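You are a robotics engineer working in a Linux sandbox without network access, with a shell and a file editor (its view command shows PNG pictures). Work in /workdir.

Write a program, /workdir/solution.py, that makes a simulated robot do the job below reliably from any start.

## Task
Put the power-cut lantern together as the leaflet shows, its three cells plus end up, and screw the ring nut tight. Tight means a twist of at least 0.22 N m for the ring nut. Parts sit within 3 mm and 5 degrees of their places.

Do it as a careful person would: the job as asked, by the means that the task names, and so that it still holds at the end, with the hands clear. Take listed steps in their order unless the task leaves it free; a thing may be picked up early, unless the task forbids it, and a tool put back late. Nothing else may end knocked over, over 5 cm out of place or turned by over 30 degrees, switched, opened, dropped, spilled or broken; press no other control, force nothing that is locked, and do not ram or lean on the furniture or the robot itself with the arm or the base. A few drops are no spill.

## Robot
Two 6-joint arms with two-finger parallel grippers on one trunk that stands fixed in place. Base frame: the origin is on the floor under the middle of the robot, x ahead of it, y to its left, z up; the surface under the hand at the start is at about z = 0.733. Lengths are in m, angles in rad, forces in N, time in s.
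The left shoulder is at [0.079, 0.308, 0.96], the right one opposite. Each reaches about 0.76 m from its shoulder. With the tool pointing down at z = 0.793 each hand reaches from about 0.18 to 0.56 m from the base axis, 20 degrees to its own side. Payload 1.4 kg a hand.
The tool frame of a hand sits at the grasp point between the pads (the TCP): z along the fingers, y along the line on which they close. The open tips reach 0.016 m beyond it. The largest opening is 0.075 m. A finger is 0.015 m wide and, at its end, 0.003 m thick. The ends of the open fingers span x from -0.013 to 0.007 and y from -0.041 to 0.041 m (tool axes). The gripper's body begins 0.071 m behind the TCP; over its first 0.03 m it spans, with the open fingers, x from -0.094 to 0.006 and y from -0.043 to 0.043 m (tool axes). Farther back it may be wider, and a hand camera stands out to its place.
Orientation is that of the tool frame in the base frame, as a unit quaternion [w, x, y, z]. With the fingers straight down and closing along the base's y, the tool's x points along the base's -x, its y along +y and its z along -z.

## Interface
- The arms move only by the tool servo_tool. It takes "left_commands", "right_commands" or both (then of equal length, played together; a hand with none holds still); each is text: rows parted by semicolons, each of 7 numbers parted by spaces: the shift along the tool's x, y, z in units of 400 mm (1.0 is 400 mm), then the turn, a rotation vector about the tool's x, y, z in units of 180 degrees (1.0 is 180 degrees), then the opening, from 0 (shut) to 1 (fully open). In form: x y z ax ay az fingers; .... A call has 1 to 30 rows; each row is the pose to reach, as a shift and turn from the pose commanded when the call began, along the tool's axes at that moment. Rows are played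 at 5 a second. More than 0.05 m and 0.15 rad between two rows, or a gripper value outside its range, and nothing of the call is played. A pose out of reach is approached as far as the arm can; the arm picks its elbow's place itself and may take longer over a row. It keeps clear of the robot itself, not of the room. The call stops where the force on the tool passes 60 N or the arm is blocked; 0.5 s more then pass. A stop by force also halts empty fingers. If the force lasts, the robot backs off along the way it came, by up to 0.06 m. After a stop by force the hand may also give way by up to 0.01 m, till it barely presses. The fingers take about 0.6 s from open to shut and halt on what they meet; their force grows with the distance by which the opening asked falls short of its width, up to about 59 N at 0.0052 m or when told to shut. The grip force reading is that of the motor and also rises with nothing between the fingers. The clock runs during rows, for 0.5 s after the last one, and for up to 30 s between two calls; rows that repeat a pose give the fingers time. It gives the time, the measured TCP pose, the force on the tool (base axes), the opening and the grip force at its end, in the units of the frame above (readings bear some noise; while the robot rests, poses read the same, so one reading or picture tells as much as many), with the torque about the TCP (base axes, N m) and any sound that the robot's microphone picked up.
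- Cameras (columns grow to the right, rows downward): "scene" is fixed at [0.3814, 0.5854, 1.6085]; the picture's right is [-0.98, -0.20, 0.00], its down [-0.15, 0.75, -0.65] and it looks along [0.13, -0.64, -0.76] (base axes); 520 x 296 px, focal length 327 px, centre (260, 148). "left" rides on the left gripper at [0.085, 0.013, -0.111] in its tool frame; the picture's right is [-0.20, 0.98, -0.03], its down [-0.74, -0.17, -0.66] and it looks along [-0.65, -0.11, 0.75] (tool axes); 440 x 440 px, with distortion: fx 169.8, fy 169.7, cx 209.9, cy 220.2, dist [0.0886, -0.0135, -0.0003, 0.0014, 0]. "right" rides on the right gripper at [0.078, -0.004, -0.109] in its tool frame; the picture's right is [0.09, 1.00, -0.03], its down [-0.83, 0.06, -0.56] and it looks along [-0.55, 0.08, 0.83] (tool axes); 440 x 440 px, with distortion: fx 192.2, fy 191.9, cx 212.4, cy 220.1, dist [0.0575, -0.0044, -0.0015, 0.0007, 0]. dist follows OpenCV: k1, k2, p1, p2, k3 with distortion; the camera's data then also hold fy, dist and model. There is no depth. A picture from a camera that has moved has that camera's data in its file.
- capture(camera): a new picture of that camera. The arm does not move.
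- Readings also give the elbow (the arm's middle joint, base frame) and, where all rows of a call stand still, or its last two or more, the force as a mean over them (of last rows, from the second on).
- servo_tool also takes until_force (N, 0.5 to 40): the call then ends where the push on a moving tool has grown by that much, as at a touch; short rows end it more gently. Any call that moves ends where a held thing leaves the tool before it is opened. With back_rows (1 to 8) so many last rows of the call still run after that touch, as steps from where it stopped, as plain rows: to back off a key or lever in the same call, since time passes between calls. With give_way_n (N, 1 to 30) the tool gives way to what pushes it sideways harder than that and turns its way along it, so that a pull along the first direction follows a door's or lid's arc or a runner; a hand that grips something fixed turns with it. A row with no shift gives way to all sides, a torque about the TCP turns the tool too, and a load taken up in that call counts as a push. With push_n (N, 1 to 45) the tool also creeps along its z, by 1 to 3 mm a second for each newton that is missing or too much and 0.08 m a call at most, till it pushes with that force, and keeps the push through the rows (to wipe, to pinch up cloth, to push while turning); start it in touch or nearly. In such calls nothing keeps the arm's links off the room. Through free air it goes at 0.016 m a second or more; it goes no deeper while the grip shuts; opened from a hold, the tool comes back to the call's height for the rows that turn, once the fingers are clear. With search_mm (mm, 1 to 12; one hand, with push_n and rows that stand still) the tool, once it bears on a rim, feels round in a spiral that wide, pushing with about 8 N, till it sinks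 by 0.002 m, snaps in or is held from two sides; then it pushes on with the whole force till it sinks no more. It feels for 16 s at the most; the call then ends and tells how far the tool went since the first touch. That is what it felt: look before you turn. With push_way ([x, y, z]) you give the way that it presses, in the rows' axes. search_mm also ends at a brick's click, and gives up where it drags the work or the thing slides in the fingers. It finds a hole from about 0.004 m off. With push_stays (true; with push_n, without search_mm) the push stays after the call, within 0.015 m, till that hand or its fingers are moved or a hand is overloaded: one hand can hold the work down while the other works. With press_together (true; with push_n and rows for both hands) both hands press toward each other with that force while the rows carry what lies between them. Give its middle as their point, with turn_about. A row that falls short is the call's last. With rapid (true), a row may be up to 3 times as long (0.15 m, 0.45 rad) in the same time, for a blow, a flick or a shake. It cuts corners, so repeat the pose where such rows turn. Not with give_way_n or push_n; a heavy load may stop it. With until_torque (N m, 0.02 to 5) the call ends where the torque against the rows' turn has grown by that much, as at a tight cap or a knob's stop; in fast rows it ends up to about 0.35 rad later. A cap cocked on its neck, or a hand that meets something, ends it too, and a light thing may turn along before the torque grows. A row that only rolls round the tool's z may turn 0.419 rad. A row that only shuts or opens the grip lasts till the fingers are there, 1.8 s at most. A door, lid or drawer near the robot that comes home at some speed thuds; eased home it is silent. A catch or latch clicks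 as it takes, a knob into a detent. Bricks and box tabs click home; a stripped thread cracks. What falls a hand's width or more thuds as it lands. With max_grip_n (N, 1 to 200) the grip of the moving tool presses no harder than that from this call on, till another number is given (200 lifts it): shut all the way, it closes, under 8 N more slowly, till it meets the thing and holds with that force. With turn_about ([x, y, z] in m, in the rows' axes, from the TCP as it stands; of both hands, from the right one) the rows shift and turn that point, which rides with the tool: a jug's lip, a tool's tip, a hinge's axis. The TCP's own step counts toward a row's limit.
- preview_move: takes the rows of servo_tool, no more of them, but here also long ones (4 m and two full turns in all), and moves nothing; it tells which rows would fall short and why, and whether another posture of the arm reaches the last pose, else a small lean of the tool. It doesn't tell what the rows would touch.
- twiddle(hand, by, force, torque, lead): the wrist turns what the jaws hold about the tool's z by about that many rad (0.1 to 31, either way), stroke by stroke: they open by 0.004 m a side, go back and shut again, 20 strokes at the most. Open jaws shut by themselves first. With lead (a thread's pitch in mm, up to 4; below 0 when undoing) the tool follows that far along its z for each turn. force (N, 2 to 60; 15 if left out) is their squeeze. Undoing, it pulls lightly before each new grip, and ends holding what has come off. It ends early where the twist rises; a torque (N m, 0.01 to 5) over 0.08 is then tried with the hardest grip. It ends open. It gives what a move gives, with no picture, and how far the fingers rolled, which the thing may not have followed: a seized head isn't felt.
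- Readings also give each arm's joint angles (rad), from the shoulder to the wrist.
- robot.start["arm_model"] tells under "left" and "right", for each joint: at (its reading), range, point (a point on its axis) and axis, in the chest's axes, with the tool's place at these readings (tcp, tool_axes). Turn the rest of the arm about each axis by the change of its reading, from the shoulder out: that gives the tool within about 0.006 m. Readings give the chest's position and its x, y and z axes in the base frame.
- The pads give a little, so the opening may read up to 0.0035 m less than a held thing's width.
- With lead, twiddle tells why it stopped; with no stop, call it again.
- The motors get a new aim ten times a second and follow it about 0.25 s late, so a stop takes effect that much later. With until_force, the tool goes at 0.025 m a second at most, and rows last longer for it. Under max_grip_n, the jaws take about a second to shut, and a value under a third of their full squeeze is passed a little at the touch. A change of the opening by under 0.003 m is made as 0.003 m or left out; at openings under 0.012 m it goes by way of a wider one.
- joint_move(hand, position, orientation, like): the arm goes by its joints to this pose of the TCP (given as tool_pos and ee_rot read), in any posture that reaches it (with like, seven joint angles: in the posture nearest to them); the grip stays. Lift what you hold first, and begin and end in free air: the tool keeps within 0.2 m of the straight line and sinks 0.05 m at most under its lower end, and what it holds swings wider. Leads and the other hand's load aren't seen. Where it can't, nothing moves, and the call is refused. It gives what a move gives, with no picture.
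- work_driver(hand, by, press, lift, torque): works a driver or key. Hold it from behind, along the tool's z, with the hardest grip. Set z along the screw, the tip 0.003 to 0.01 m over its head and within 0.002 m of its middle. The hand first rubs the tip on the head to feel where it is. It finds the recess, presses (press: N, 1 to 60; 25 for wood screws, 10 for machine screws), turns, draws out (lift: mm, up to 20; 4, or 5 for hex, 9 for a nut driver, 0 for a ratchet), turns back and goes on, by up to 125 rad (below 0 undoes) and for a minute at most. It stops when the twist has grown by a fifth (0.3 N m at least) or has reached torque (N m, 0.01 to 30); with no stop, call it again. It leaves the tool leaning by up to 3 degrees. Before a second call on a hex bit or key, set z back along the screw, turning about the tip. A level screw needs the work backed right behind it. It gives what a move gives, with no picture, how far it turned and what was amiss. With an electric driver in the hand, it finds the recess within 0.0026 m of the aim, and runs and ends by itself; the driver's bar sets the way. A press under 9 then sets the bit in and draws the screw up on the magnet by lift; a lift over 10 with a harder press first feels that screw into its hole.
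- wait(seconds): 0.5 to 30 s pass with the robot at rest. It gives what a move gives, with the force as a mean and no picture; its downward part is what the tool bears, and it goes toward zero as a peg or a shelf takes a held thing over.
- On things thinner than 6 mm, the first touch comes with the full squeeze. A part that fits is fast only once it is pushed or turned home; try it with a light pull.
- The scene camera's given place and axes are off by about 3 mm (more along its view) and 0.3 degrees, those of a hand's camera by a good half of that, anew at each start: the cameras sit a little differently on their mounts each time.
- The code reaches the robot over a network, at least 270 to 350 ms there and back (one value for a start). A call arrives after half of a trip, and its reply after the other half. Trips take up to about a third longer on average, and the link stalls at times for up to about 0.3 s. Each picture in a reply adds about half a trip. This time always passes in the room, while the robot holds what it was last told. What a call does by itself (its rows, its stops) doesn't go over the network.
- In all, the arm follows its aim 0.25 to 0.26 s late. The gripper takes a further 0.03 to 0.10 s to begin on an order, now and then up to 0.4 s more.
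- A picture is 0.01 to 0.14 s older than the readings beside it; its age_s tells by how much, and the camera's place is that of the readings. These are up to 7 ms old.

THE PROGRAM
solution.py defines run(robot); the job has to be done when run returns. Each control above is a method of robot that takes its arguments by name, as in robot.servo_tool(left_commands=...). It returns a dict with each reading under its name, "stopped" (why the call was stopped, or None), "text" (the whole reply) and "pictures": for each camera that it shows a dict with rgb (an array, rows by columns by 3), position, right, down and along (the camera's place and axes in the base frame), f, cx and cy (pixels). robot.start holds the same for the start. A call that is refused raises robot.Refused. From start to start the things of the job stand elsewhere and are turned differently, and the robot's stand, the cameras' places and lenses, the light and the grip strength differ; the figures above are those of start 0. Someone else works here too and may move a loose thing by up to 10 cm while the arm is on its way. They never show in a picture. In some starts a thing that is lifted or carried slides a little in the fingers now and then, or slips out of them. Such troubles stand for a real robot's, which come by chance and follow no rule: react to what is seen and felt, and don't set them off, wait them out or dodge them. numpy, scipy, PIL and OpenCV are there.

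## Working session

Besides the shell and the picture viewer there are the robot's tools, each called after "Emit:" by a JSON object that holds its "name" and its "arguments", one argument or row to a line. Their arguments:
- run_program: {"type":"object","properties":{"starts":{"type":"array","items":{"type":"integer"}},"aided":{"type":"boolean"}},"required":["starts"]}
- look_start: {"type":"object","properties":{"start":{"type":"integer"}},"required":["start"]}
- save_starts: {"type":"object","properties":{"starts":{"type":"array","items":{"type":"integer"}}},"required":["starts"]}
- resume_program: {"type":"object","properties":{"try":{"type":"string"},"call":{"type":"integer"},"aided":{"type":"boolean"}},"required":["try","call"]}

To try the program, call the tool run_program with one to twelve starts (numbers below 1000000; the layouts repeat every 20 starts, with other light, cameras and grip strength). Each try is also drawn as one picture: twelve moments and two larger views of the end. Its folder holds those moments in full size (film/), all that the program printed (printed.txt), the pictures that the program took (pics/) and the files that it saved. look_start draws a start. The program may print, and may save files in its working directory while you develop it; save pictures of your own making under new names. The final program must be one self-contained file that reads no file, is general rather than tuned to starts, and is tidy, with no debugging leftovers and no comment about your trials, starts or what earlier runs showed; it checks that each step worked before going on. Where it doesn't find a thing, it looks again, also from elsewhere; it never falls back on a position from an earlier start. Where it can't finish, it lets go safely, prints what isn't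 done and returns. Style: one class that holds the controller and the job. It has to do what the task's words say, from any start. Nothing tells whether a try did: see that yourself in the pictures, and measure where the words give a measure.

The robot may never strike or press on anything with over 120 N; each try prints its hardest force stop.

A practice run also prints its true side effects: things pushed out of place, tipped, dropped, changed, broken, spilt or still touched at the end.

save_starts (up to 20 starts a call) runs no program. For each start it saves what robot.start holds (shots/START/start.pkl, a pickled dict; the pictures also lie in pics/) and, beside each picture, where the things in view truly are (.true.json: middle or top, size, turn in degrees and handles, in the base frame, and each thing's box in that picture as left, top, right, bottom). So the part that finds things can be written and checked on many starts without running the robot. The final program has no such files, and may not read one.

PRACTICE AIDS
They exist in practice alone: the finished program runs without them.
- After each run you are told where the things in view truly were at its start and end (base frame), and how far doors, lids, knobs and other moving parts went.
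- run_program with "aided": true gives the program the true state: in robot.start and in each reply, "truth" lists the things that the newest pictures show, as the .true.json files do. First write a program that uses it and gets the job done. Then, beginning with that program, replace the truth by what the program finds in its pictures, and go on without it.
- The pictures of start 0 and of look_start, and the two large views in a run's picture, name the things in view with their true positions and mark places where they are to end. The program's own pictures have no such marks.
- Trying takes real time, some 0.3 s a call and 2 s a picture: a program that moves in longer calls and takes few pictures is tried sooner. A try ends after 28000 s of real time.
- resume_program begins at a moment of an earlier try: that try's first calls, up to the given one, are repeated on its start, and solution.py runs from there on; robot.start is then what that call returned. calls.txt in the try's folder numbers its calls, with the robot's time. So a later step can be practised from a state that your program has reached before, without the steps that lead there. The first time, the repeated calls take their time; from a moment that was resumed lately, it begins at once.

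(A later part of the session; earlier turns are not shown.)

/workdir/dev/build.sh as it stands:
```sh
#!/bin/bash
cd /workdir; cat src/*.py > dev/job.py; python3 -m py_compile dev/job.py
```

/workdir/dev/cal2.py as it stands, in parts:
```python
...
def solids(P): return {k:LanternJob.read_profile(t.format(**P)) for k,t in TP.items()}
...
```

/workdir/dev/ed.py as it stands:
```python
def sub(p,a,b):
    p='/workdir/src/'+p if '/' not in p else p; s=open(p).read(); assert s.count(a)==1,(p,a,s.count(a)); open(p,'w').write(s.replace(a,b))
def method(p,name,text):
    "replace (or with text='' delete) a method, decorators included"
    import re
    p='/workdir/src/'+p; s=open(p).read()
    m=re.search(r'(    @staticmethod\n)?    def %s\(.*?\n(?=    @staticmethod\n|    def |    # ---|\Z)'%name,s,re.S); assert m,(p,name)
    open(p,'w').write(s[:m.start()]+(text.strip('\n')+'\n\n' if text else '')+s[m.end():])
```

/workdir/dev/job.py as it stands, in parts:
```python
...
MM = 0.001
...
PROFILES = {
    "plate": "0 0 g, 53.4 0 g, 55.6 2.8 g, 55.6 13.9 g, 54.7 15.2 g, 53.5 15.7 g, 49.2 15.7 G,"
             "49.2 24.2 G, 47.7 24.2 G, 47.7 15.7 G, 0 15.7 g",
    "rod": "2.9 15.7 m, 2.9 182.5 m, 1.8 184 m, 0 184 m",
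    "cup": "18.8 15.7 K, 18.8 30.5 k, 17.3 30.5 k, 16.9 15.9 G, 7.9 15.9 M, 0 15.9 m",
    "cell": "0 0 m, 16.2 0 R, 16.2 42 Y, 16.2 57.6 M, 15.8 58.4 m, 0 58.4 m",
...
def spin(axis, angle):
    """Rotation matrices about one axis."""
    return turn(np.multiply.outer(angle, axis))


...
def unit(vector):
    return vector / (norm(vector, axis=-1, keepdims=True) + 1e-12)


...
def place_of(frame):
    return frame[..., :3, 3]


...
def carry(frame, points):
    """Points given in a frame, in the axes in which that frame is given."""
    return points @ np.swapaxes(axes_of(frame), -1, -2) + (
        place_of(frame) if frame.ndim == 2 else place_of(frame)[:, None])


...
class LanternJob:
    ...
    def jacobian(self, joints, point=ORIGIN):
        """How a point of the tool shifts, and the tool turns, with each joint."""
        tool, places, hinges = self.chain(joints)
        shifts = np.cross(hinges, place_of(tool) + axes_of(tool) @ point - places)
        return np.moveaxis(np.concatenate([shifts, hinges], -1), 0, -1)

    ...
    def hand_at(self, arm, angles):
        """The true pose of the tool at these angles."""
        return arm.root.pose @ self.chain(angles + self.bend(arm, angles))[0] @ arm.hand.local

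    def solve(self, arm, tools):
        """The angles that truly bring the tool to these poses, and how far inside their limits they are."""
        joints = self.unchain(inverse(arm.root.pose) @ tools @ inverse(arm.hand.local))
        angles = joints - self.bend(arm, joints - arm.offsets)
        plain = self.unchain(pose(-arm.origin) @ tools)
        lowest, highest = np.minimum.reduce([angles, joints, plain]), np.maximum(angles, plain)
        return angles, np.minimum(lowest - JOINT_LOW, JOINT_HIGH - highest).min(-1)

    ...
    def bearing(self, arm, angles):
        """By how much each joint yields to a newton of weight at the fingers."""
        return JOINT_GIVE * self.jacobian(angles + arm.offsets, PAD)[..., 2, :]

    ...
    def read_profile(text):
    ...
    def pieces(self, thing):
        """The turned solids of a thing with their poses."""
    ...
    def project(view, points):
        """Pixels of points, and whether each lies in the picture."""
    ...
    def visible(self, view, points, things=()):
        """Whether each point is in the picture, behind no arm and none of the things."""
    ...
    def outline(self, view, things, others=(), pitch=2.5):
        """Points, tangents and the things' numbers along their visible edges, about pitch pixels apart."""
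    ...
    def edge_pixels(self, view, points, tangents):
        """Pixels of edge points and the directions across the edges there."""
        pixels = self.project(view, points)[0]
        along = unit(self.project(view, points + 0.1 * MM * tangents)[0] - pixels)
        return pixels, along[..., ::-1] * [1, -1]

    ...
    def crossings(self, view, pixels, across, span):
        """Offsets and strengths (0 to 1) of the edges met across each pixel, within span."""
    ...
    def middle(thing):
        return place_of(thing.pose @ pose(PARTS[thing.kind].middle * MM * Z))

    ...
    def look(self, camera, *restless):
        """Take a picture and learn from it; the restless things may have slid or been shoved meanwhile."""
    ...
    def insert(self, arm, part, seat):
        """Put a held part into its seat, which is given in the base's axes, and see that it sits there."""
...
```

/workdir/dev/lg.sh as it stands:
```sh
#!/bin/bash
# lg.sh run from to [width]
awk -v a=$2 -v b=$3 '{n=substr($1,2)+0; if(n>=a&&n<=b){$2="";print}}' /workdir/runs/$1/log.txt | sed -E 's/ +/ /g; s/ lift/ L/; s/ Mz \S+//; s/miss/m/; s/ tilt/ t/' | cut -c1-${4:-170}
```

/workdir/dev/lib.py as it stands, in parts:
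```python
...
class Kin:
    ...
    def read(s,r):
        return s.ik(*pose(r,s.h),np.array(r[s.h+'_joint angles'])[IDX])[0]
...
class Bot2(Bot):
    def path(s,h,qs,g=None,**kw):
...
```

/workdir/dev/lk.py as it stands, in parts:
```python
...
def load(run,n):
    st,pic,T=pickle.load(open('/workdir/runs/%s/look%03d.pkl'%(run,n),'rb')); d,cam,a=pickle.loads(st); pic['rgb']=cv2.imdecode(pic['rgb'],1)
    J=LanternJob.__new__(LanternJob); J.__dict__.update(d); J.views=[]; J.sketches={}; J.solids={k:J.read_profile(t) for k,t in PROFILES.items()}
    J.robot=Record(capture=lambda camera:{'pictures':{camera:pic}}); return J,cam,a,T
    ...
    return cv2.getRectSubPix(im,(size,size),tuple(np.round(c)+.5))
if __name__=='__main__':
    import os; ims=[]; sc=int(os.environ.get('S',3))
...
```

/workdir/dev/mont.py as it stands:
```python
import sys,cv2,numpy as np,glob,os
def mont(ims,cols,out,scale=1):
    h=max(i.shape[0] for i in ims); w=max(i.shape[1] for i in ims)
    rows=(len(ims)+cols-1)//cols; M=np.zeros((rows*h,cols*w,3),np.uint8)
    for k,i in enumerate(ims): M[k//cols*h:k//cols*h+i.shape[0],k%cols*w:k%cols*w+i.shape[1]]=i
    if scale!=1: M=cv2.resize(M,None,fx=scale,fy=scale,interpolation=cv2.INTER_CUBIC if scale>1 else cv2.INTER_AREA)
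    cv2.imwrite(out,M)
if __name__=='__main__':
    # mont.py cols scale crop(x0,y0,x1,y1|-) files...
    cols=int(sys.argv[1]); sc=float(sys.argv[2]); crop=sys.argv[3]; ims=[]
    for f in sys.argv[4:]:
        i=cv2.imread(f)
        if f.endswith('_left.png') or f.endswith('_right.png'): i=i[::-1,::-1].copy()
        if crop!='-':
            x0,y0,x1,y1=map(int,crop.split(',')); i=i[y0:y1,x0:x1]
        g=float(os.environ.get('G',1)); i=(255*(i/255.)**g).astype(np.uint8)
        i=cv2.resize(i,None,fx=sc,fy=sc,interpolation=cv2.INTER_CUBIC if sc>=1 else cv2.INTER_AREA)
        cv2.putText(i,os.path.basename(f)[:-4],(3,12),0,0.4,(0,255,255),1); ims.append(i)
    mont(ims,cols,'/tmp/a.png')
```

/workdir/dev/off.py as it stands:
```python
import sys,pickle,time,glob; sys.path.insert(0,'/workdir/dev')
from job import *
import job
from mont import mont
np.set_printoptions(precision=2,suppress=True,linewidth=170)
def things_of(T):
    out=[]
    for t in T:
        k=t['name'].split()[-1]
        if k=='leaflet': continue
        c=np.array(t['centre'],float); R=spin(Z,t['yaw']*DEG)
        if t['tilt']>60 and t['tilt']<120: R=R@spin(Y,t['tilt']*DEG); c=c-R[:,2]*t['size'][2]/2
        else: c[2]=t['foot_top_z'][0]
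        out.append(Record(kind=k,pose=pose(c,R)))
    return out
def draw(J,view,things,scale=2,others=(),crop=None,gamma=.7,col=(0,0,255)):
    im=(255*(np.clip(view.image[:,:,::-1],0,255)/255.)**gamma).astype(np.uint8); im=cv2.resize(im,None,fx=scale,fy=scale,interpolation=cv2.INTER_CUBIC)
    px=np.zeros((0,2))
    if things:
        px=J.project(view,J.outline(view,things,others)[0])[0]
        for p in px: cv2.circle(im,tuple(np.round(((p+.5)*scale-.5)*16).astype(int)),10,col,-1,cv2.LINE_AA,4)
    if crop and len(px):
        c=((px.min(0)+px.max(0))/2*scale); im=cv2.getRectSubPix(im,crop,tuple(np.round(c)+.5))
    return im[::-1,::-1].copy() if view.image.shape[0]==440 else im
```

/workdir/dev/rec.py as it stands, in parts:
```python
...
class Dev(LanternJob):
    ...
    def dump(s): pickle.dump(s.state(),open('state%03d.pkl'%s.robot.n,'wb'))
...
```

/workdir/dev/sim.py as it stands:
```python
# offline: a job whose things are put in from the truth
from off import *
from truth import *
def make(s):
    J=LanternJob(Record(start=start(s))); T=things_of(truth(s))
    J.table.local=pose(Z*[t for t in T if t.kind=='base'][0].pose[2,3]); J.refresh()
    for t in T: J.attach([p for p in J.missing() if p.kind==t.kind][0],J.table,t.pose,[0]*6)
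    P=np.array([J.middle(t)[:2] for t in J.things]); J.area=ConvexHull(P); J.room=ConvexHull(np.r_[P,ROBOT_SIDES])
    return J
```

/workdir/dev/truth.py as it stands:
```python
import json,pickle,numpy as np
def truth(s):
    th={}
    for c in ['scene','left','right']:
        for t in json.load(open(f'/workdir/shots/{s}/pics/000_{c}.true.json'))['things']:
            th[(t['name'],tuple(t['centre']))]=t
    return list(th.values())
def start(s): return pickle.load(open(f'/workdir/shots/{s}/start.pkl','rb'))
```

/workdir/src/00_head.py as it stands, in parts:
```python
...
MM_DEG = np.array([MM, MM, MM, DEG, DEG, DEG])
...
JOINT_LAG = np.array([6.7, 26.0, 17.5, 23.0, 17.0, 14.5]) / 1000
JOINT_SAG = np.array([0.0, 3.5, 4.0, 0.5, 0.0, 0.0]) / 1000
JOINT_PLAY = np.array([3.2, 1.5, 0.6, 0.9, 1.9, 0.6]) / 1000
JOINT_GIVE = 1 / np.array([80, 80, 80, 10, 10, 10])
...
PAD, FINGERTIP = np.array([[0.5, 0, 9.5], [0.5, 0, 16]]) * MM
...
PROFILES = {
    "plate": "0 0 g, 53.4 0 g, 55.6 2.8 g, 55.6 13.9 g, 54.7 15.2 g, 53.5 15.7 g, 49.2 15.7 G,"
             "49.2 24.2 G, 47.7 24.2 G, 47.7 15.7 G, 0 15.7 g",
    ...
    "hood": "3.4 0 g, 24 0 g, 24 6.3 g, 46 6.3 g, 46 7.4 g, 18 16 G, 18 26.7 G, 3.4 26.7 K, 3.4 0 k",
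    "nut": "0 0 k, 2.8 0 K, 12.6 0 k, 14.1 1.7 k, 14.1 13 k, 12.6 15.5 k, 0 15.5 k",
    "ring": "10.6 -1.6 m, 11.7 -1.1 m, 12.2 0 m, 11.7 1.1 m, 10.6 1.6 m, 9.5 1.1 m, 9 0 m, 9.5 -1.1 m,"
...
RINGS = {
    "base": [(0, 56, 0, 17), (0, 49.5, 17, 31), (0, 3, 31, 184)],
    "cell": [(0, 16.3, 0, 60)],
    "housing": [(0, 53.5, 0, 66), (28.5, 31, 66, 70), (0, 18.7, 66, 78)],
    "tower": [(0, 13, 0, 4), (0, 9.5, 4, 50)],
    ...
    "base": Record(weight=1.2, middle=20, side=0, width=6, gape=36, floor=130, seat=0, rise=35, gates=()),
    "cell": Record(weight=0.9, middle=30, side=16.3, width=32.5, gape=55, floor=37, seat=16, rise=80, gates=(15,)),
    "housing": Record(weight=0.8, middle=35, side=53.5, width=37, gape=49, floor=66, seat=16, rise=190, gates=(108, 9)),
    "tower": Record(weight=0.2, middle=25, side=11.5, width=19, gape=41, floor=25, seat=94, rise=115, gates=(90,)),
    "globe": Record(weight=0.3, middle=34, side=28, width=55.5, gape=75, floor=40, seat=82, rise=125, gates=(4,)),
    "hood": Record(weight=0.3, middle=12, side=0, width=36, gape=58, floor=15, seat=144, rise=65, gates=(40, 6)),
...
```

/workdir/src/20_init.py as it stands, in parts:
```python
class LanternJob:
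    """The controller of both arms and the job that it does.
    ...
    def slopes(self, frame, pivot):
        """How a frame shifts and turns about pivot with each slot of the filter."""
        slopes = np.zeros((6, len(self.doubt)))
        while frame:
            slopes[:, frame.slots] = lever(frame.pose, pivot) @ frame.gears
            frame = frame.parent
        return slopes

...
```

View /tmp/a.png

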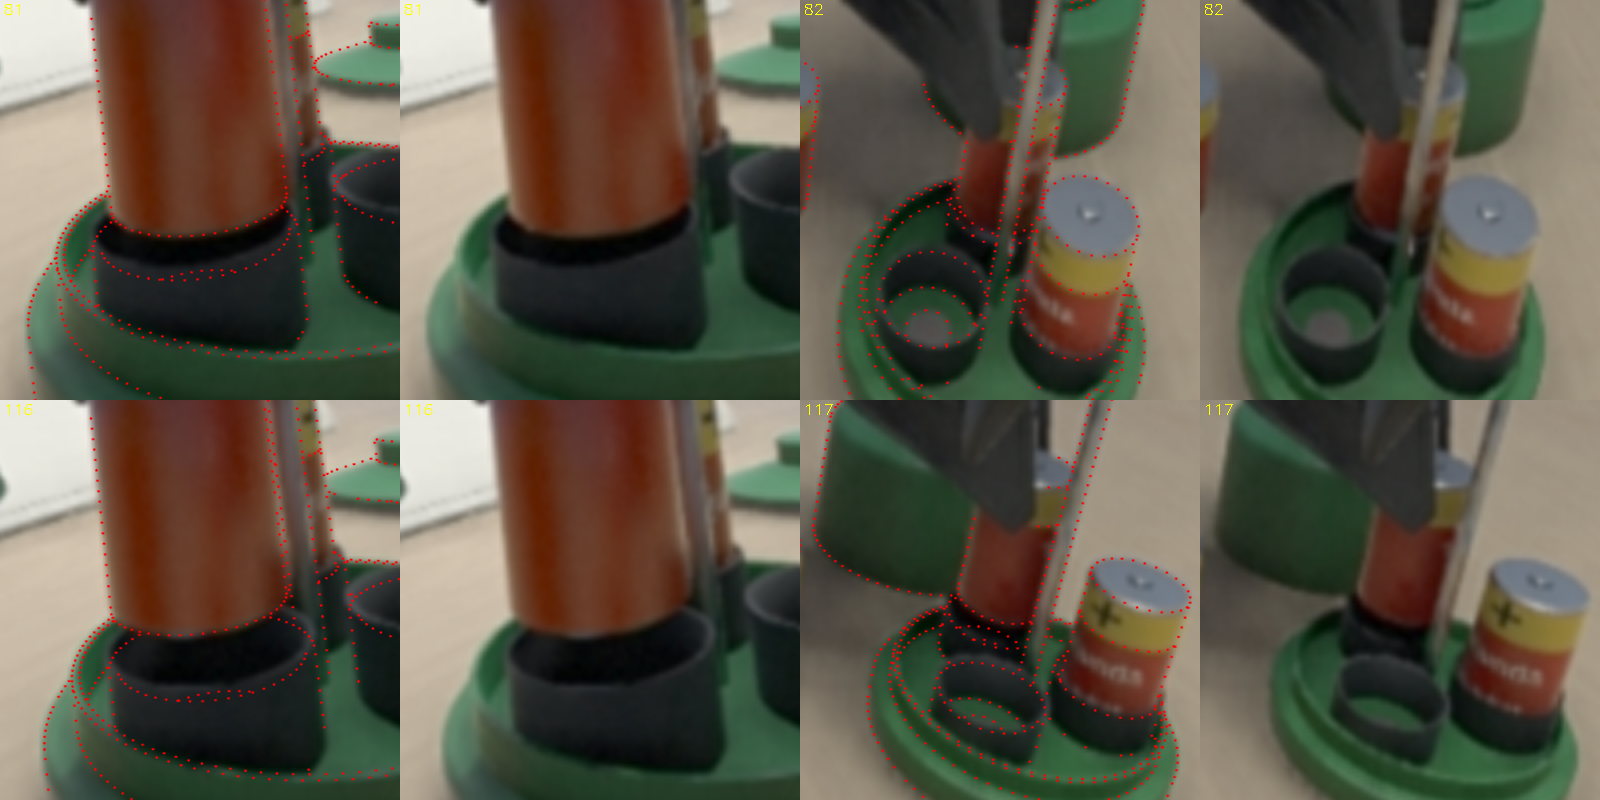

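```bash
cd /workdir/dev && cat > vote.py <<'E'
# vote maps in the (r,h) plane of each solid from recorded looks
from lk import *
import os,re
from multiprocessing import Pool
RES=.25
def one(f):
    run,n=f.split('/')[-2],int(f[-7:-4]); J,cam,a,T=load(run,n)
    if cam.name=='scene': return {}
    v=J.look(cam,*a); out={}; eye=place_of(v.pose)
    for t in J.things:
        if norm(eye-J.middle(t))>.3 or t.misses: continue
        for solid,frame in J.pieces(t):
            name=[k for k,s in J.solids.items() if s is solid][0]
            for i,(r,h) in enumerate(solid.points):
                if r<=0: continue
                ang=np.arange(0,2*np.pi,max(.002/r,.06)); o=np.c_[np.cos(ang),np.sin(ang),0*ang]
                m=unit(solid.normals[max(i-1,0)]+solid.normals[min(i,len(solid.normals)-1)])
                ok=J.visible(v,carry(frame,o*(r+m[0]*.0003)+Z*(h+m[1]*.0003)),J.things); o=o[ok]
                if len(o)<3: continue
                px,ac=J.edge_pixels(v,carry(frame,o*r+Z*h),np.cross(Z,o)@frame[:3,:3].T)
                gr=((J.project(v,carry(frame,o*(r+MM)+Z*h))[0]-px)*ac).sum(1); gh=((J.project(v,carry(frame,o*r+Z*(h+MM)))[0]-px)*ac).sum(1)
                off,st=J.crossings(v,px,ac,7); k,j=np.nonzero(st>.15); g=np.hypot(gr,gh)[k]+1e-6
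                out.setdefault((name,i),[]).append(np.c_[gr[k]/g,gh[k]/g,off[k,j]/g,st[k,j]*g**2])
    return out
if __name__=='__main__':
    files=[]
    for a in sys.argv[1:]:
        run,lo,hi=a.split(':'); files+=[f for f in sorted(glob.glob('/workdir/runs/%s/look*.pkl'%run)) if int(lo)<=int(f[-7:-4])<=int(hi)]
    D={}
    for o in Pool(2).map(one,files):
        for k,x in o.items(): D.setdefault(k,[]).extend(x)
    D={k:np.vstack(x) for k,x in D.items()}; pickle.dump(D,open('/tmp/votes.pkl','wb')); print(len(files))
E
cat > vshow.py <<'E'
from off import *
D=pickle.load(open('/tmp/votes.pkl','rb')); ims=[]; g=np.arange(-4,4.01,.1); R,H=np.meshgrid(g,g[::-1])
for name in sys.argv[1:]:
    P=LanternJob.read_profile(PROFILES[name]).points/MM
    for i,(r,h) in enumerate(P):
        x=D.get((name,i))
        if x is None or len(x)<150: continue
        a=np.round(np.arctan2(x[:,1],x[:,0])/.05); M=0*R
        for b in np.unique(a):
            m=a==b; hist=np.histogram(x[m,2],241,(-6.025,6.025),weights=x[m,3])[0]; hist=cv2.GaussianBlur(hist[None].astype(float),(0,0),4)[0]
            M+=np.interp(R*np.cos(b*.05)+H*np.sin(b*.05),np.linspace(-6,6,241),hist)/np.sqrt(x[m,3].sum()+20)
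        k=M.argmax(); im=cv2.applyColorMap(cv2.resize((255*(M/M.max())**1.5).astype(np.uint8),(202,202)),cv2.COLORMAP_BONE)
        cv2.polylines(im,[np.int32(np.round((P-[r,h])*[25,-25]+101))],False,(0,0,255),1)
        cv2.putText(im,'%s %g %g'%(name,round(r,1),round(h,1)),(3,12),0,.45,(0,255,255)); cv2.putText(im,'%.1f %.1f n%d'%(r+R.flat[k],h+H.flat[k],len(x)),(3,196),0,.45,(0,255,0)); im[:,-1]=im[-1]=255; ims.append(im)
mont(ims,7,'/tmp/a.png')
E
export OMP_NUM_THREADS=1 OPENBLAS_NUM_THREADS=1; time python3 vote.py 024_start2:20:400 024_start9:20:420 024_start6:20:150 && python3 vshow.py plate cup cell housing; python3 -c "
from truth import *
for t in truth(2): print(t['name'],t['size'],t['foot_top_z'])"
```

```text
309
lantern base [0.112, 0.112, 0.184] [0.73, 0.914]
dry cell [0.033, 0.033, 0.061] [0.73, 0.791]
dry cell [0.033, 0.033, 0.061] [0.73, 0.791]
dry cell [0.033, 0.033, 0.061] [0.73, 0.791]
battery housing [0.11, 0.11, 0.078] [0.73, 0.808]
light tower [0.026, 0.026, 0.05] [0.73, 0.78]
lantern globe [0.056, 0.055, 0.068] [0.73, 0.798]
lantern hood [0.092, 0.092, 0.028] [0.73, 0.758]
ring nut [0.028, 0.028, 0.038] [0.73, 0.758]
leaflet [0.42, 0.193, 0.265] [0.73, 0.995]
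real	0m42.496s
user	1m17.547s
sys	0m1.348s
```

View /tmp/a.png

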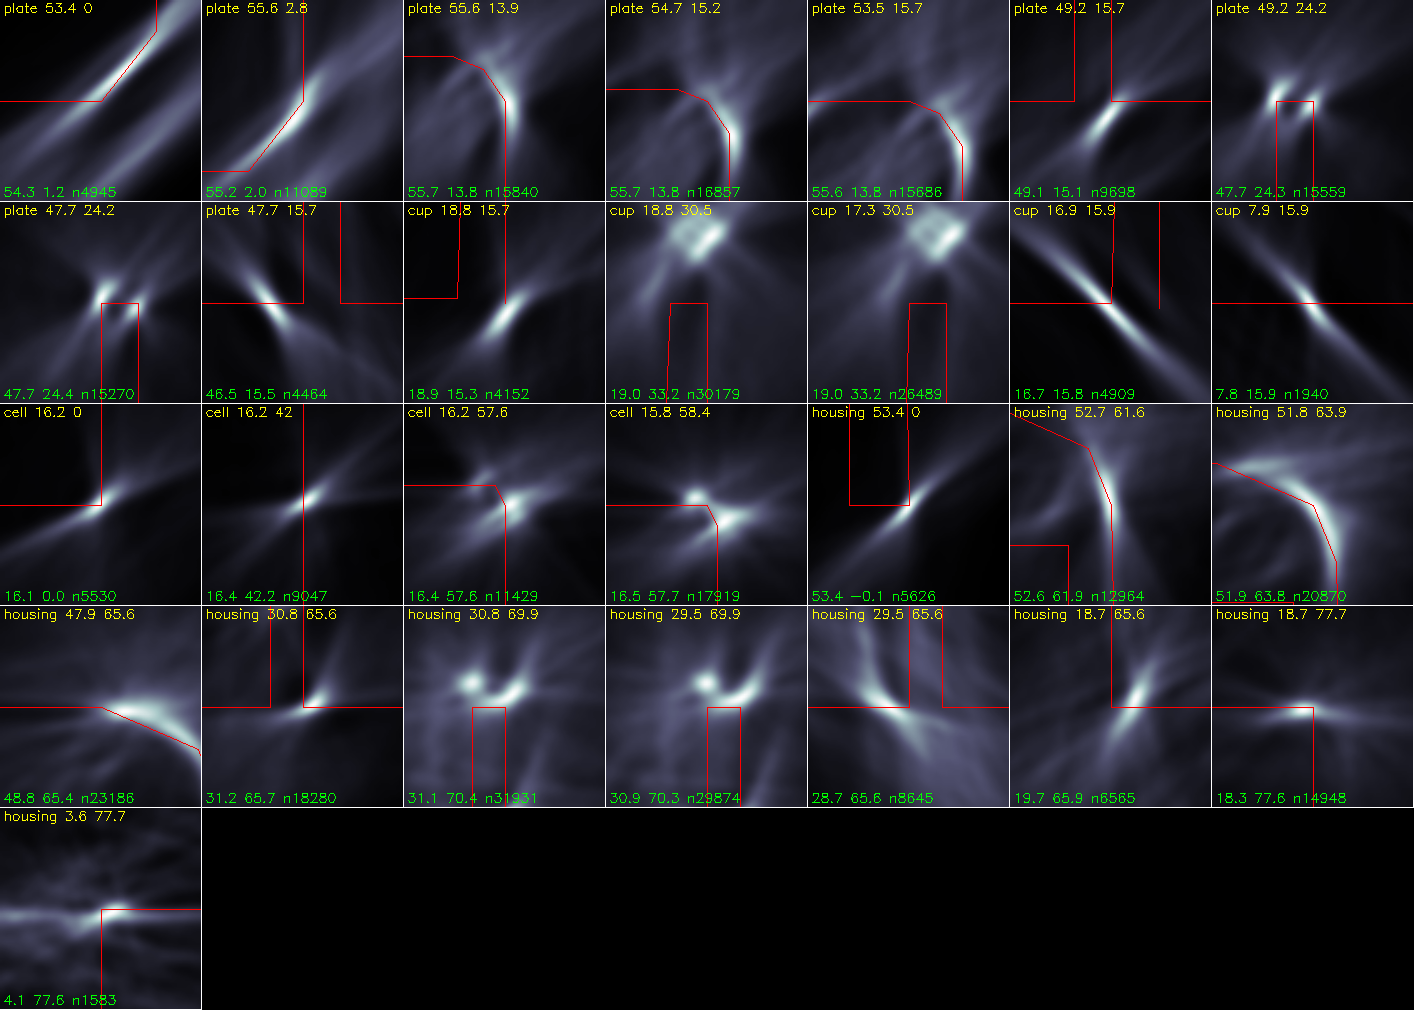

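```bash
cd /workdir/dev && python3 vshow.py rod tower globe hood nut ring
```

```text
(no output)
```

View /tmp/a.png

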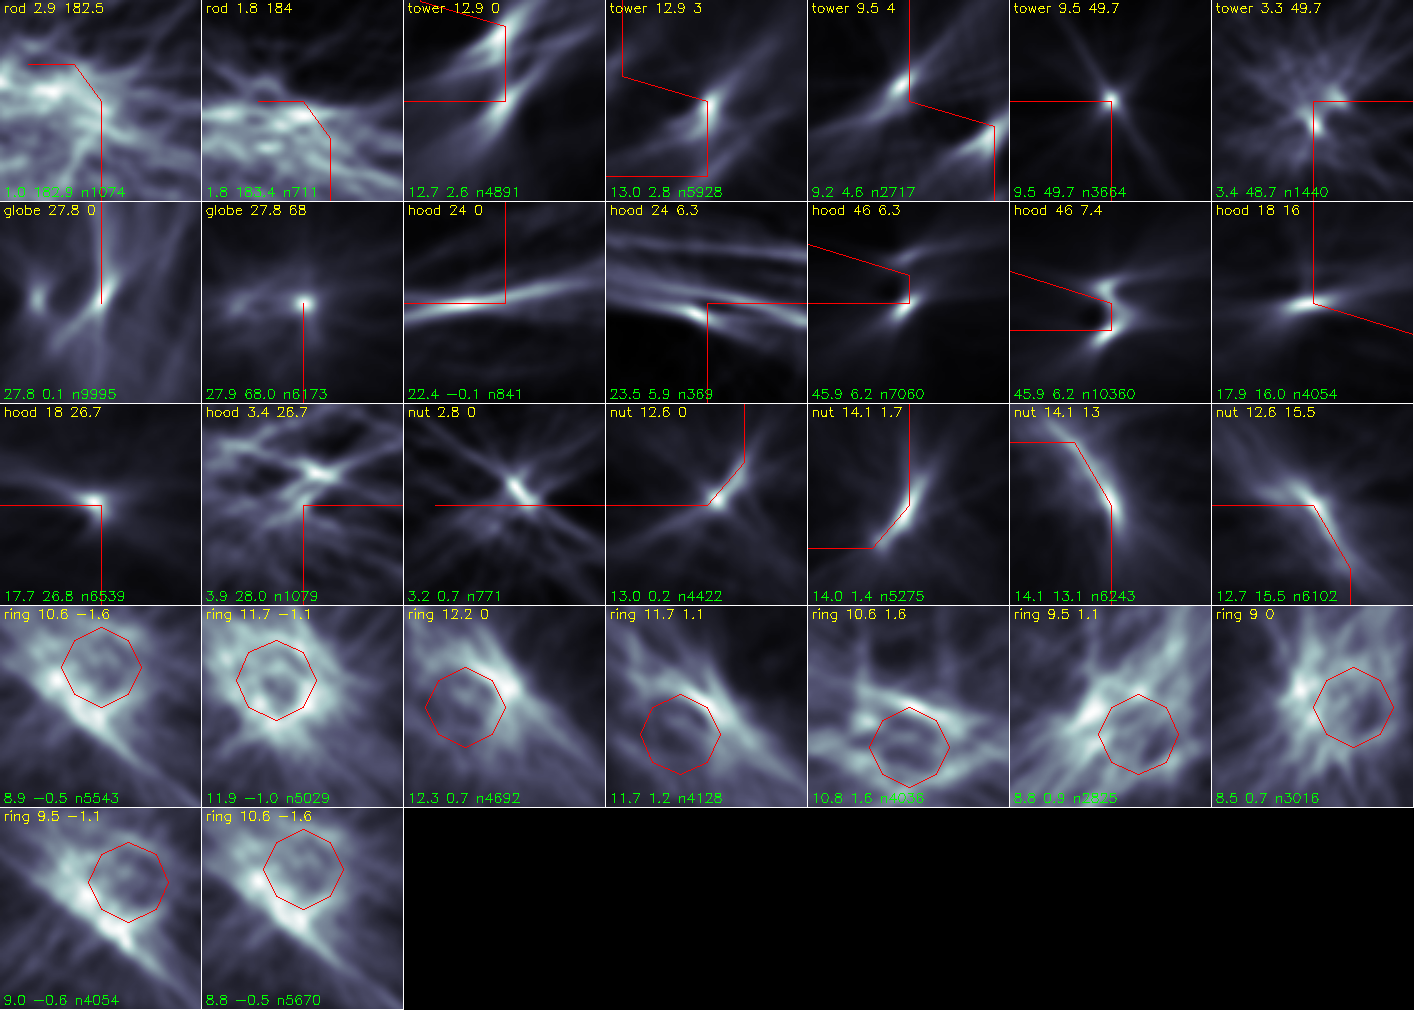

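```bash
cd /workdir && cat > /tmp/e7.py <<'E'
import sys,re; sys.path.insert(0,'/workdir/dev')
from ed import *
s=open('/workdir/src/00_head.py').read(); a=s.index('    "plate":'); b=s.index('    "nut": "0 0 k')
s=s[:a]+'''    "plate": "0 0 g, 53.4 0 g, 55.7 2.7 g, 55.7 13.9 g, 54.8 15.3 g, 53.5 15.7 g, 49.4 15.7 G,"
             "49.2 24.2 G, 47.7 24.3 G, 46.4 15.7 G, 0 15.7 g",
    "rod": "2.9 15.7 m, 2.9 182.3 m, 1.8 183.6 m, 0 183.6 m",
    "cup": "19.1 15.7 K, 19 33.2 k, 17.8 33.5 K, 16.7 15.9 G, 7.8 15.9 M, 0 15.9 m",
    "cell": "0 0 m, 16.2 0 R, 16.3 42.1 Y, 16.3 57.6 M, 15.4 58.6 m, 0 58.6 m",
    "housing": "0 60 g, 51 60 g, 51 0 g, 53.4 0 g, 52.7 61.6 g, 51.8 64.1 g, 48.8 65.6 g, 31.2 65.7 G,"
               "31.3 70.5 G, 29.4 70.8 G, 28.6 65.7 g, 19.5 65.7 G, 18.4 77.6 G, 4 77.6 K, 3.6 60 k",
    "tower": "3.3 0 w, 13 0 w, 13 2.8 W, 9.4 4.6 w, 9.5 49.7 W, 3.5 49.7 K, 3.3 0 k",
    "globe": "25.2 0 C, 27.8 0 C, 27.8 68 C",
    "hood": "3.4 0 g, 22.8 0 g, 23.5 6.1 g, 46 6.2 g, 45.9 7.9 g, 17.9 16 G, 17.8 26.8 G, 3.6 26.8 k, 3.4 0 k",
'''+s[b:]
s=s.replace('gates=(15,)','gates=(17.5,)').replace('gates=(4,)','gates=(5,)').replace('(0, 49.5, 17, 31), (0, 3, 31, 184)','(0, 49.5, 17, 34), (0, 3, 34, 184)').replace('(28.5, 31, 66, 70)','(28.5, 31.3, 66, 70.5)')
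open('/workdir/src/00_head.py','w').write(s)
E
python3 /tmp/e7.py; dev/build.sh; cd dev; cat > bl.py <<'E'
from lk import *
from multiprocessing import Pool
def one(f):
    run,n=f.split('/')[-2],int(f[-7:-4]); J,cam,a,T=load(run,n)
    if cam.name=='scene': return None
    arm=J.arms[cam.name=='right']; J.doubt[arm.hand.slots,arm.hand.slots]+=np.diag(([3,3,3,.5,.5,.5]*MM_DEG)**2)
    pre=(arm.root.pose,arm.offsets,arm.hand.local,arm.camera.local,J.table.pose)
    v=J.look(cam,*a); th={i:t.pose for i,t in enumerate(J.parts) if t in J.things and t.parent is J.table and t is not J.base and not t.misses}
    s=J.slopes(cam,carry(cam.pose,.14*Z))[:3]-np.mean([J.slopes(J.parts[i],carry(cam.pose,.14*Z))[:3]*0 for i in th] or [0],0)
    return dict(run=run,n=n,arm=cam.name,motors=arm.motors,angles=arm.angles,command=arm.command,way=arm.way,borne=arm.lift*J.bearing(arm,arm.angles),hand=arm.hand.pose,pre=pre,nth=len(J.outline(v,[J.parts[i] for i in th],J.things)[0]))
if __name__=='__main__':
    files=[]
    for a in sys.argv[1:]:
        run,lo,hi=a.split(':'); files+=[f for f in sorted(glob.glob('/workdir/runs/%s/look*.pkl'%run)) if int(lo)<=int(f[-7:-4])<=int(hi)]
    pickle.dump([x for x in Pool(2).map(one,files) if x],open('/tmp/bl.pkl','wb'))
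E
cat > bl2.py <<'E'
from sim import *
D=pickle.load(open('/tmp/bl.pkl','rb')); J=make(0); P=[]
for i,a in enumerate(D):
    b=next((b for b in D[i+1:] if b['run']==a['run'] and b['arm']==a['arm']),None)
    if b and .003<norm(b['motors']-a['motors'])<.35 and min(a['nth'],b['nth'])>40: P.append((a,b))
def ext(x): return x['command']-x['motors']+JOINT_SAG-x['borne']
S={'none':lambda x:x['motors'],'now':lambda x:x['angles'],'way':lambda x:x['motors']-JOINT_PLAY*x['way'],'lag':lambda x:x['motors']-JOINT_PLAY*np.clip(ext(x)/JOINT_LAG,-1,1)}
fl=np.array([0,1.07,.45,3.9,3.9,0])/1000/JOINT_GIVE
S['lag+flex']=lambda x:S['lag'](x)-fl*(ext(x)+x['borne']-np.clip(ext(x),-JOINT_LAG,JOINT_LAG))
def res(a,b,f):
    root,o,hl,_,_=b['pre']; arm=Record(root=Record(pose=root),offsets=o,hand=Record(local=np.eye(4)))
    e=[carry(x['hand'],PAD)-carry(J.hand_at(arm,f(x)),PAD) for x in(a,b)]
    return spin(Z,-b['motors'][0])@(e[1]-e[0])/MM
print(len(P))
for k,f in S.items():
    R=np.array([res(a,b,f) for a,b in P]); print(k,np.sqrt((R**2).mean(0)),np.median(np.abs(R),0))
# regression on per-joint features
for name,F in (('lag',lambda x:[np.clip(ext(x)/JOINT_LAG,-1,1),(ext(x)+x['borne']-np.clip(ext(x),-JOINT_LAG,JOINT_LAG))*10]),('way',lambda x:[x['way'],(ext(x)+x['borne']-x['way']*JOINT_LAG)*10])):
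    A=[];y=[]
    for a,b in P:
        Jb=spin(Z,-b['motors'][0])@J.jacobian(b['motors'],PAD)[:3]; A.append(np.hstack([Jb*(fb-fa) for fa,fb in zip(F(a),F(b))])); y.append(res(a,b,S['none']))
    A=np.vstack(A); y=np.concatenate(y); w=np.ones(len(y))
    for _ in range(8): c=np.linalg.solve((A.T*w)@A+.3*np.eye(12),(A.T*w)@y); w=1/(1+((y-A@c)/1.5)**2)
    print(name,c.reshape(2,6),np.sqrt(((y-A@c).reshape(-1,3)**2).mean(0)),np.median(np.abs(y-A@c).reshape(-1,3),0))
E
export OMP_NUM_THREADS=1 OPENBLAS_NUM_THREADS=1; python3 bl.py 024_start2:20:400 024_start9:20:420 024_start6:20:300; python3 bl2.py
```

```text
93
none [1.44 2.3  1.41] [0.68 1.33 0.77]
now [1.58 1.65 2.15] [0.8  0.72 1.02]
way [1.38 1.15 0.88] [0.65 0.49 0.41]
lag [1.38 1.21 0.86] [0.67 0.53 0.4 ]
lag+flex [1.34 1.2  0.85] [0.59 0.51 0.4 ]
lag [[-3.22 -1.39 -0.46  0.46 -2.01 -0.24]
 [ 0.06 -2.09 -0.7  -1.17 -0.1  -0.04]] [1.32 1.2  0.84] [0.58 0.54 0.35]
way [[-3.14 -1.34 -0.36  0.52 -2.07 -0.36]
 [ 0.03 -2.09 -1.12 -1.34 -0.23 -0.07]] [1.32 1.14 0.84] [0.57 0.48 0.36]
```

```bash
cd /workdir && dev/lg.sh 024_start2 169 184 130; echo; grep -E "PICK|PUT|INSERT|SEATED|MISHAP|SURVEY|DRAG|!!" runs/024_start6/log.txt | cut -c1-150 | head -28
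```

```text
#169 l slide lower m 0.1 0.1 0.8 L 1.16 w 39.1 Fz -0 rel 0.2 0.1 144.8 t -0.1 0.0
#170 l slide thread m 2.5 -0.2 3.7 L 1.16 w 39.1 Fz 0 rel 3.2 -0.4 117.6 t -0.6 0.1
#171 look left fix -1.0 -3.0 0.9 rel 2.9 -3.0 118.6 t -0.7 0.3 true 3 -3 118 [ ba*60 ho*59 ] CATCH table
#172 look right fix -0.3 0.2 -0.9 rel 2.8 -2.6 119.3 t -0.7 0.3 true 3 -3 118 [ to44 gl39 ba52 ho47 ]
#173 l slide settle m 1.3 -0.2 0.7 L 1.16 w 39.1 Fz 1 rel 1.8 -0.3 112.7 t -0.4 0.1
#174 l slide settle m -0.7 0.9 -2.5 L 1.16 w 39.1 Fz 1 rel -0.8 1.1 109.5 t 0.1 -0.2
#175 l slide settle m -0.5 -0.4 -0.1 L 1.16 w 39.1 Fz -2 rel -0.6 -0.5 111.9 t 0.1 0.1
#176 l slide lower m 1.3 -2.1 9.8 L 1.16 w 39.1 Fz 3 rel 2.6 -3.1 104.7 t -1.0 0.8
#177 l jiggle lower m 2.0 -1.3 9.7 L 1.16 w 39.1 Fz 1 rel 2.9 -2.2 104.7 t -0.6 0.7
#178 l slide thread m 1.4 0.5 -1.7 L 1.16 w 39.1 Fz -4 rel 1.5 0.4 112.2 t -0.1 0.1
#179 look left fix -2.6 3.9 -2.9 rel -0.8 3.4 109.2 t 0.1 -0.1 true 1 1 109 [ ba*56 ho*54 ] CATCH table CATCH base 1 -1 0/-0 -0 1
#180 look right fix -0.0 0.3 -0.3 rel 0.1 2.3 108.3 t 0.3 -0.1 true 1 2 109 [ to44 gl40 ba49 ho46 ]
#181 l slide settle m -0.3 0.6 -0.3 L 1.16 w 39.1 Fz -4 rel -0.8 0.9 111.7 t 0.3 -0.2
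#182 l slide lower m 4.4 -1.6 7.0 L 1.16 w 39.1 Fz 2 rel 5.6 -2.1 102.1 t -0.9 0.4
#183 l slide lower m 10.1 -5.3 25.8 L 1.16 w 39.1 Fz 6 rel 15.9 -8.3 101.2 t -4.3 2.2
#184 l jiggle lower m 5.9 -2.7 11.9 L 1.16 w 39.1 Fz 2 rel 8.4 -4.0 101.3 t -1.9 1.0
#184 MISHAP the housing sticks advance > insert > thread

#20 t63 PICK cell right angle 50 [ 0.505  -0.0098  0.7587]
#30 t85 INSERT cell right
#47 t121 SEATED cell  rel -0.1 0.4 -0.1 tilt 0.3 0.0
#47 t121 PICK cell left angle 50 [0.4693 0.1958 0.7596]
#56 t143 INSERT cell left
#76 t178 SEATED cell  rel -0.5 -0.1 -0.0 tilt 0.7 0.1
#76 t178 PICK cell right angle 50 [ 0.3878 -0.3593  0.7594]
#86 t202 INSERT cell right
#103 t232 SEATED cell  rel 0.3 0.9 0.1 tilt -0.0 -0.3
#103 t232 PICK housing left angle 55 [ 0.6538 -0.0176  0.7644]
#112 t253 INSERT housing left
#140 t309 SEATED housing  rel -10.5 12.0 0.1 tilt -0.0 0.3
#140 t309 PICK tower right angle 30 [ 0.3583 -0.4547  0.7544]
#150 t336 INSERT tower right
#166 !! heard: thud
#169 t373 SEATED tower  rel 10.1 -11.5 -0.9 tilt -1.1 0.8
#169 t373 PICK globe left angle 55 [0.6105 0.1639 0.7633]
#178 t395 INSERT globe left
#178 t395 MISHAP the globe can't be put down as it is held advance > insert > bring
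#181 t400 PUT globe left [ 0.46   -0.      0.7296] [0. 0. 1.]
#189 t417 PICK globe right angle 30 [0.4531 0.0081 0.7636]
#198 t441 INSERT globe right
#241 t541 MISHAP the globe doesn't go in advance > insert > thread
#244 t547 INSERT globe right
#288 t650 MISHAP the globe doesn't go in advance > insert > thread
#291 t657 INSERT globe right
#335 t760 MISHAP the globe doesn't go in advance > insert > thread
#338 t767 INSERT globe right
```

View /workdir/runs/024_start6/film.png

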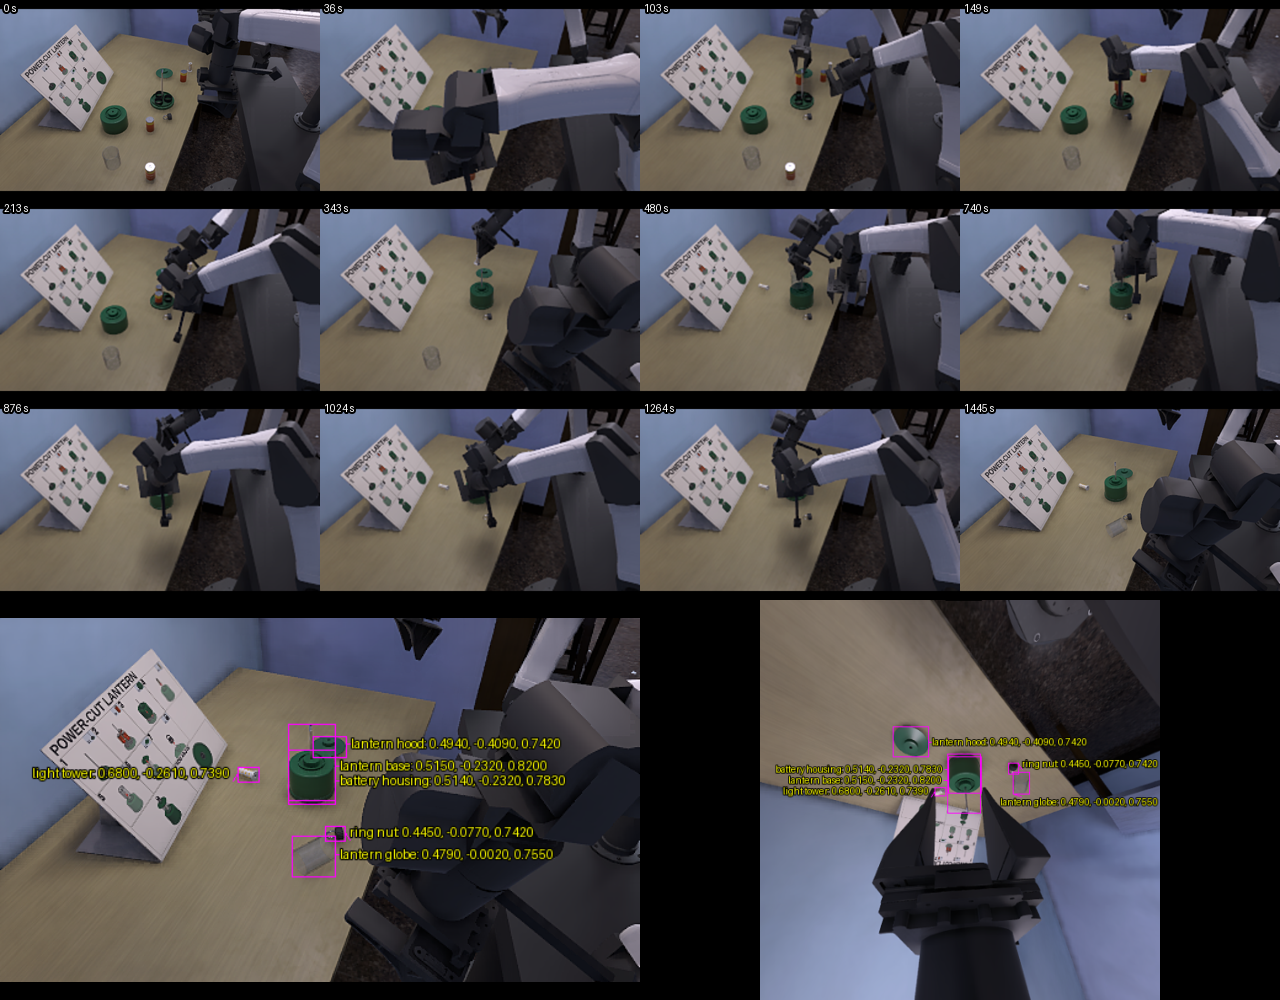

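```bash
cd /workdir && dev/lg.sh 024_start6 119 140 170; echo; grep -E "PICK|PUT|INSERT|SEATED|MISHAP|SURVEY|DRAG|!!|drag" runs/024_start9/log.txt | cut -c1-130 | head -48
```

```text
#119 l slide thread m 0.5 -0.4 4.2 L 0.83 w 39.1 Fz 1 rel 0.9 -0.5 118.1 t -0.3 0.1
#120 look left fix -1.2 0.1 0.7 rel 0.2 -1.1 118.8 t -0.1 0.1 true -0 -2 118 [ to54 ho*58 ] CATCH base 2 -2 -0/-0 -0 -3
#121 look right fix -0.0 -0.1 -0.2 rel 0.3 -1.1 119.0 t -0.1 0.1 true -0 -2 118 [ ba61 hd48 nu68 to62 gl46 ho56 ]
#122 l slide settle m -0.2 -0.3 -0.3 L 0.83 w 39.1 Fz 0 rel -0.0 -0.4 111.7 t -0.1 0.1
#123 l slide lower m -0.2 -0.1 -0.3 L 0.83 w 39.1 Fz 2 rel -0.1 -0.2 94.6 t -0.1 0.1
#124 l slide lower m -0.4 -0.2 2.2 L 0.83 w 39.1 Fz 2 rel -0.2 -0.3 77.2 t -0.2 0.1
#125 l slide lower m 0.0 -0.3 -0.5 L 0.83 w 39.1 Fz 2 rel 0.1 -0.1 44.4 t -0.1 -0.1
#126 l slide thread m -0.1 0.2 -0.2 L 0.83 w 39.1 Fz 1 rel -0.0 0.4 14.7 t -0.1 -0.1
#127 look left fix -0.5 1.1 0.0 rel -6.7 7.9 14.9 t -0.0 -0.2 true -0 -0 14 [ to48 ho*48 ] CATCH base -3 -6 0/-0 0 -9
#128 look right fix 0.0 0.0 0.2 rel -6.5 7.7 14.6 t -0.0 -0.2 true -0 -0 14 [ ba22 hd52 nu67 to65 ho48 ]
#129 l slide settle m -5.3 5.4 -8.7 L 0.83 w 39.1 Fz 1 rel -7.3 7.7 4.2 t 1.4 -1.6
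#130 l slide settle m -4.8 4.8 -7.3 L 0.83 w 39.1 Fz 1 rel -6.9 7.0 5.8 t 1.5 -1.6
#131 l slide settle m -4.6 4.4 -6.9 L 0.83 w 39.1 Fz 1 rel -6.6 6.5 6.1 t 1.4 -1.5
#132 l slide settle m -3.4 3.4 -5.7 L 0.83 w 39.1 Fz 2 rel -4.6 5.2 7.3 t 0.9 -1.3
#133 l slide lower m 1.2 -3.1 8.5 L 0.83 w 39.1 Fz 4 rel 2.6 -4.6 4.5 t -1.0 1.1
#134 l jiggle lower m -3.6 3.2 3.9 L 0.83 w 39.1 Fz 6 rel -4.8 4.6 -0.1 t 0.9 -1.0
#135 look left fix 0.8 0.5 -0.5 rel -10.6 12.2 -0.4 t 1.2 -1.1 true -0 -0 0 [ to52 ho*51 ] CATCH base -0 -10 0/-0 0 12
#136 look right fix 0.4 0.2 -0.0 rel -10.7 12.2 -0.1 t 1.2 -1.2 true -0 -0 0 [ hd53 nu62 to64 ho48 ]
#138 l slide release m 4.8 -5.8 5.3 L 0.00 w 47.1 Fz -2 rel -10.7 12.2 -0.1 t 1.2 -1.2
#139 look left fix 0.2 0.1 -1.6 rel -11.0 12.5 0.4 t 0.0 0.3 true -0 -0 0 [ ba*67 hd76 to42 ]
#140 look right fix -0.1 0.3 0.2 rel -10.5 12.0 0.1 t -0.0 0.3 true -0 -0 0 [ ba39 hd51 nu66 to63 ]
#140 SEATED housing rel -10.5 12.0 0.1 t -0.0 0.3
#140 STEP
#140 PICK tower right angle 30 [ 0.3583 -0.4547 0.7544]

#21 t68 PICK base right angle 55 [0.6465 0.0018 0.7554]
#31 t98 PUT base right [0.58   0.04   0.7354] [0. 0. 1.]
#39 t114 PICK cell left angle 50 [0.435  0.0053 0.7649]
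#48 t146 INSERT cell left
#69 t186 SEATED cell  rel -0.8 -0.2 -0.3 tilt 1.0 -0.0
#69 t186 PICK cell right angle 55 [ 0.6409 -0.3017  0.765 ]
#78 t209 INSERT cell right
#98 t246 SEATED cell  rel -0.4 -0.3 -0.3 tilt 0.8 0.0
#98 t246 PICK cell right angle 50 [0.3638 0.0478 0.7652]
#108 t270 INSERT cell right
#126 t301 SEATED cell  rel 0.5 -0.0 -0.2 tilt -0.1 0.6
#126 t301 PICK housing right angle 55 [0.4999 0.1572 0.7704]
#135 t320 INSERT housing right
#159 t368 SEATED housing  rel 0.7 0.2 -0.5 tilt -0.4 -0.1
#159 t368 PICK tower left angle 40 [ 0.4945 -0.0899  0.7604]
#169 t394 INSERT tower left
#190 t439 SEATED tower  rel 0.5 0.3 -0.3 tilt -0.9 0.3
#190 t439 PICK globe left angle 45 [0.4174 0.3259 0.7695]
#199 t462 INSERT globe left
#217 t496 SEATED globe  rel 0.7 -0.2 -0.5 tilt 0.4 -0.5
#217 t496 DRAG hood
#220 t511 r travel drag miss 0.1 0.7 4.5 lift 0.00 w 0.0 Fz 2 Mz 0.05 
#224 t519 r slide drag miss 1.1 -1.5 0.9 lift -5.00 w 0.0 Fz 7 Mz 0.05 
#226 t527 r slide drag miss 2.4 -0.0 1.8 lift -5.00 w 0.0 Fz 2 Mz 0.02 
#227 t530 r slide drag miss -0.9 -0.0 -2.3 lift 0.00 w 0.0 Fz -2 Mz 0.02 
#227 t530 SURVEY [] ['hood']
#240 t560 PICK hood right angle 45 [ 0.6858 -0.1766  0.7473]
#249 t583 INSERT hood right
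#249 t583 MISHAP the hood can't be put down as it is held advance > insert > bring
#252 t588 PUT hood right [ 0.46   -0.      0.7353] [0. 0. 1.]
#260 t606 PICK hood left angle 40 [0.4649 0.0028 0.7473]
#269 t630 INSERT hood left
#294 t674 SEATED hood  rel 1.1 -0.3 -0.5 tilt -0.4 -0.1
#294 t674 PICK nut right angle 75 [ 0.4616 -0.1239  0.7489]
#303 t698 INSERT nut right
#320 t736 SEATED nut  rel 1.2 0.0 -0.1 tilt -0.6 -0.6
#352 t818 MISHAP the grip on the nut reads 34 mm advance > screw > wind
#423 t998 MISHAP the grip on the nut reads 34 mm advance > screw > wind
#446 t1054 MISHAP the grip on the nut reads 34 mm advance > screw > wind
#457 t1080 MISHAP the grip on the nut reads 34 mm advance > screw > wind
#470 t1110 MISHAP the grip on the nut reads 34 mm advance > screw > wind
#518 !! left hand out of reach, approached as far as the arm can: row 1 (row 1: the arm can't take that pose from this posture; sh
#519 t1230 MISHAP a pose was out of reach advance > screw > wind > set_fingers > play
```

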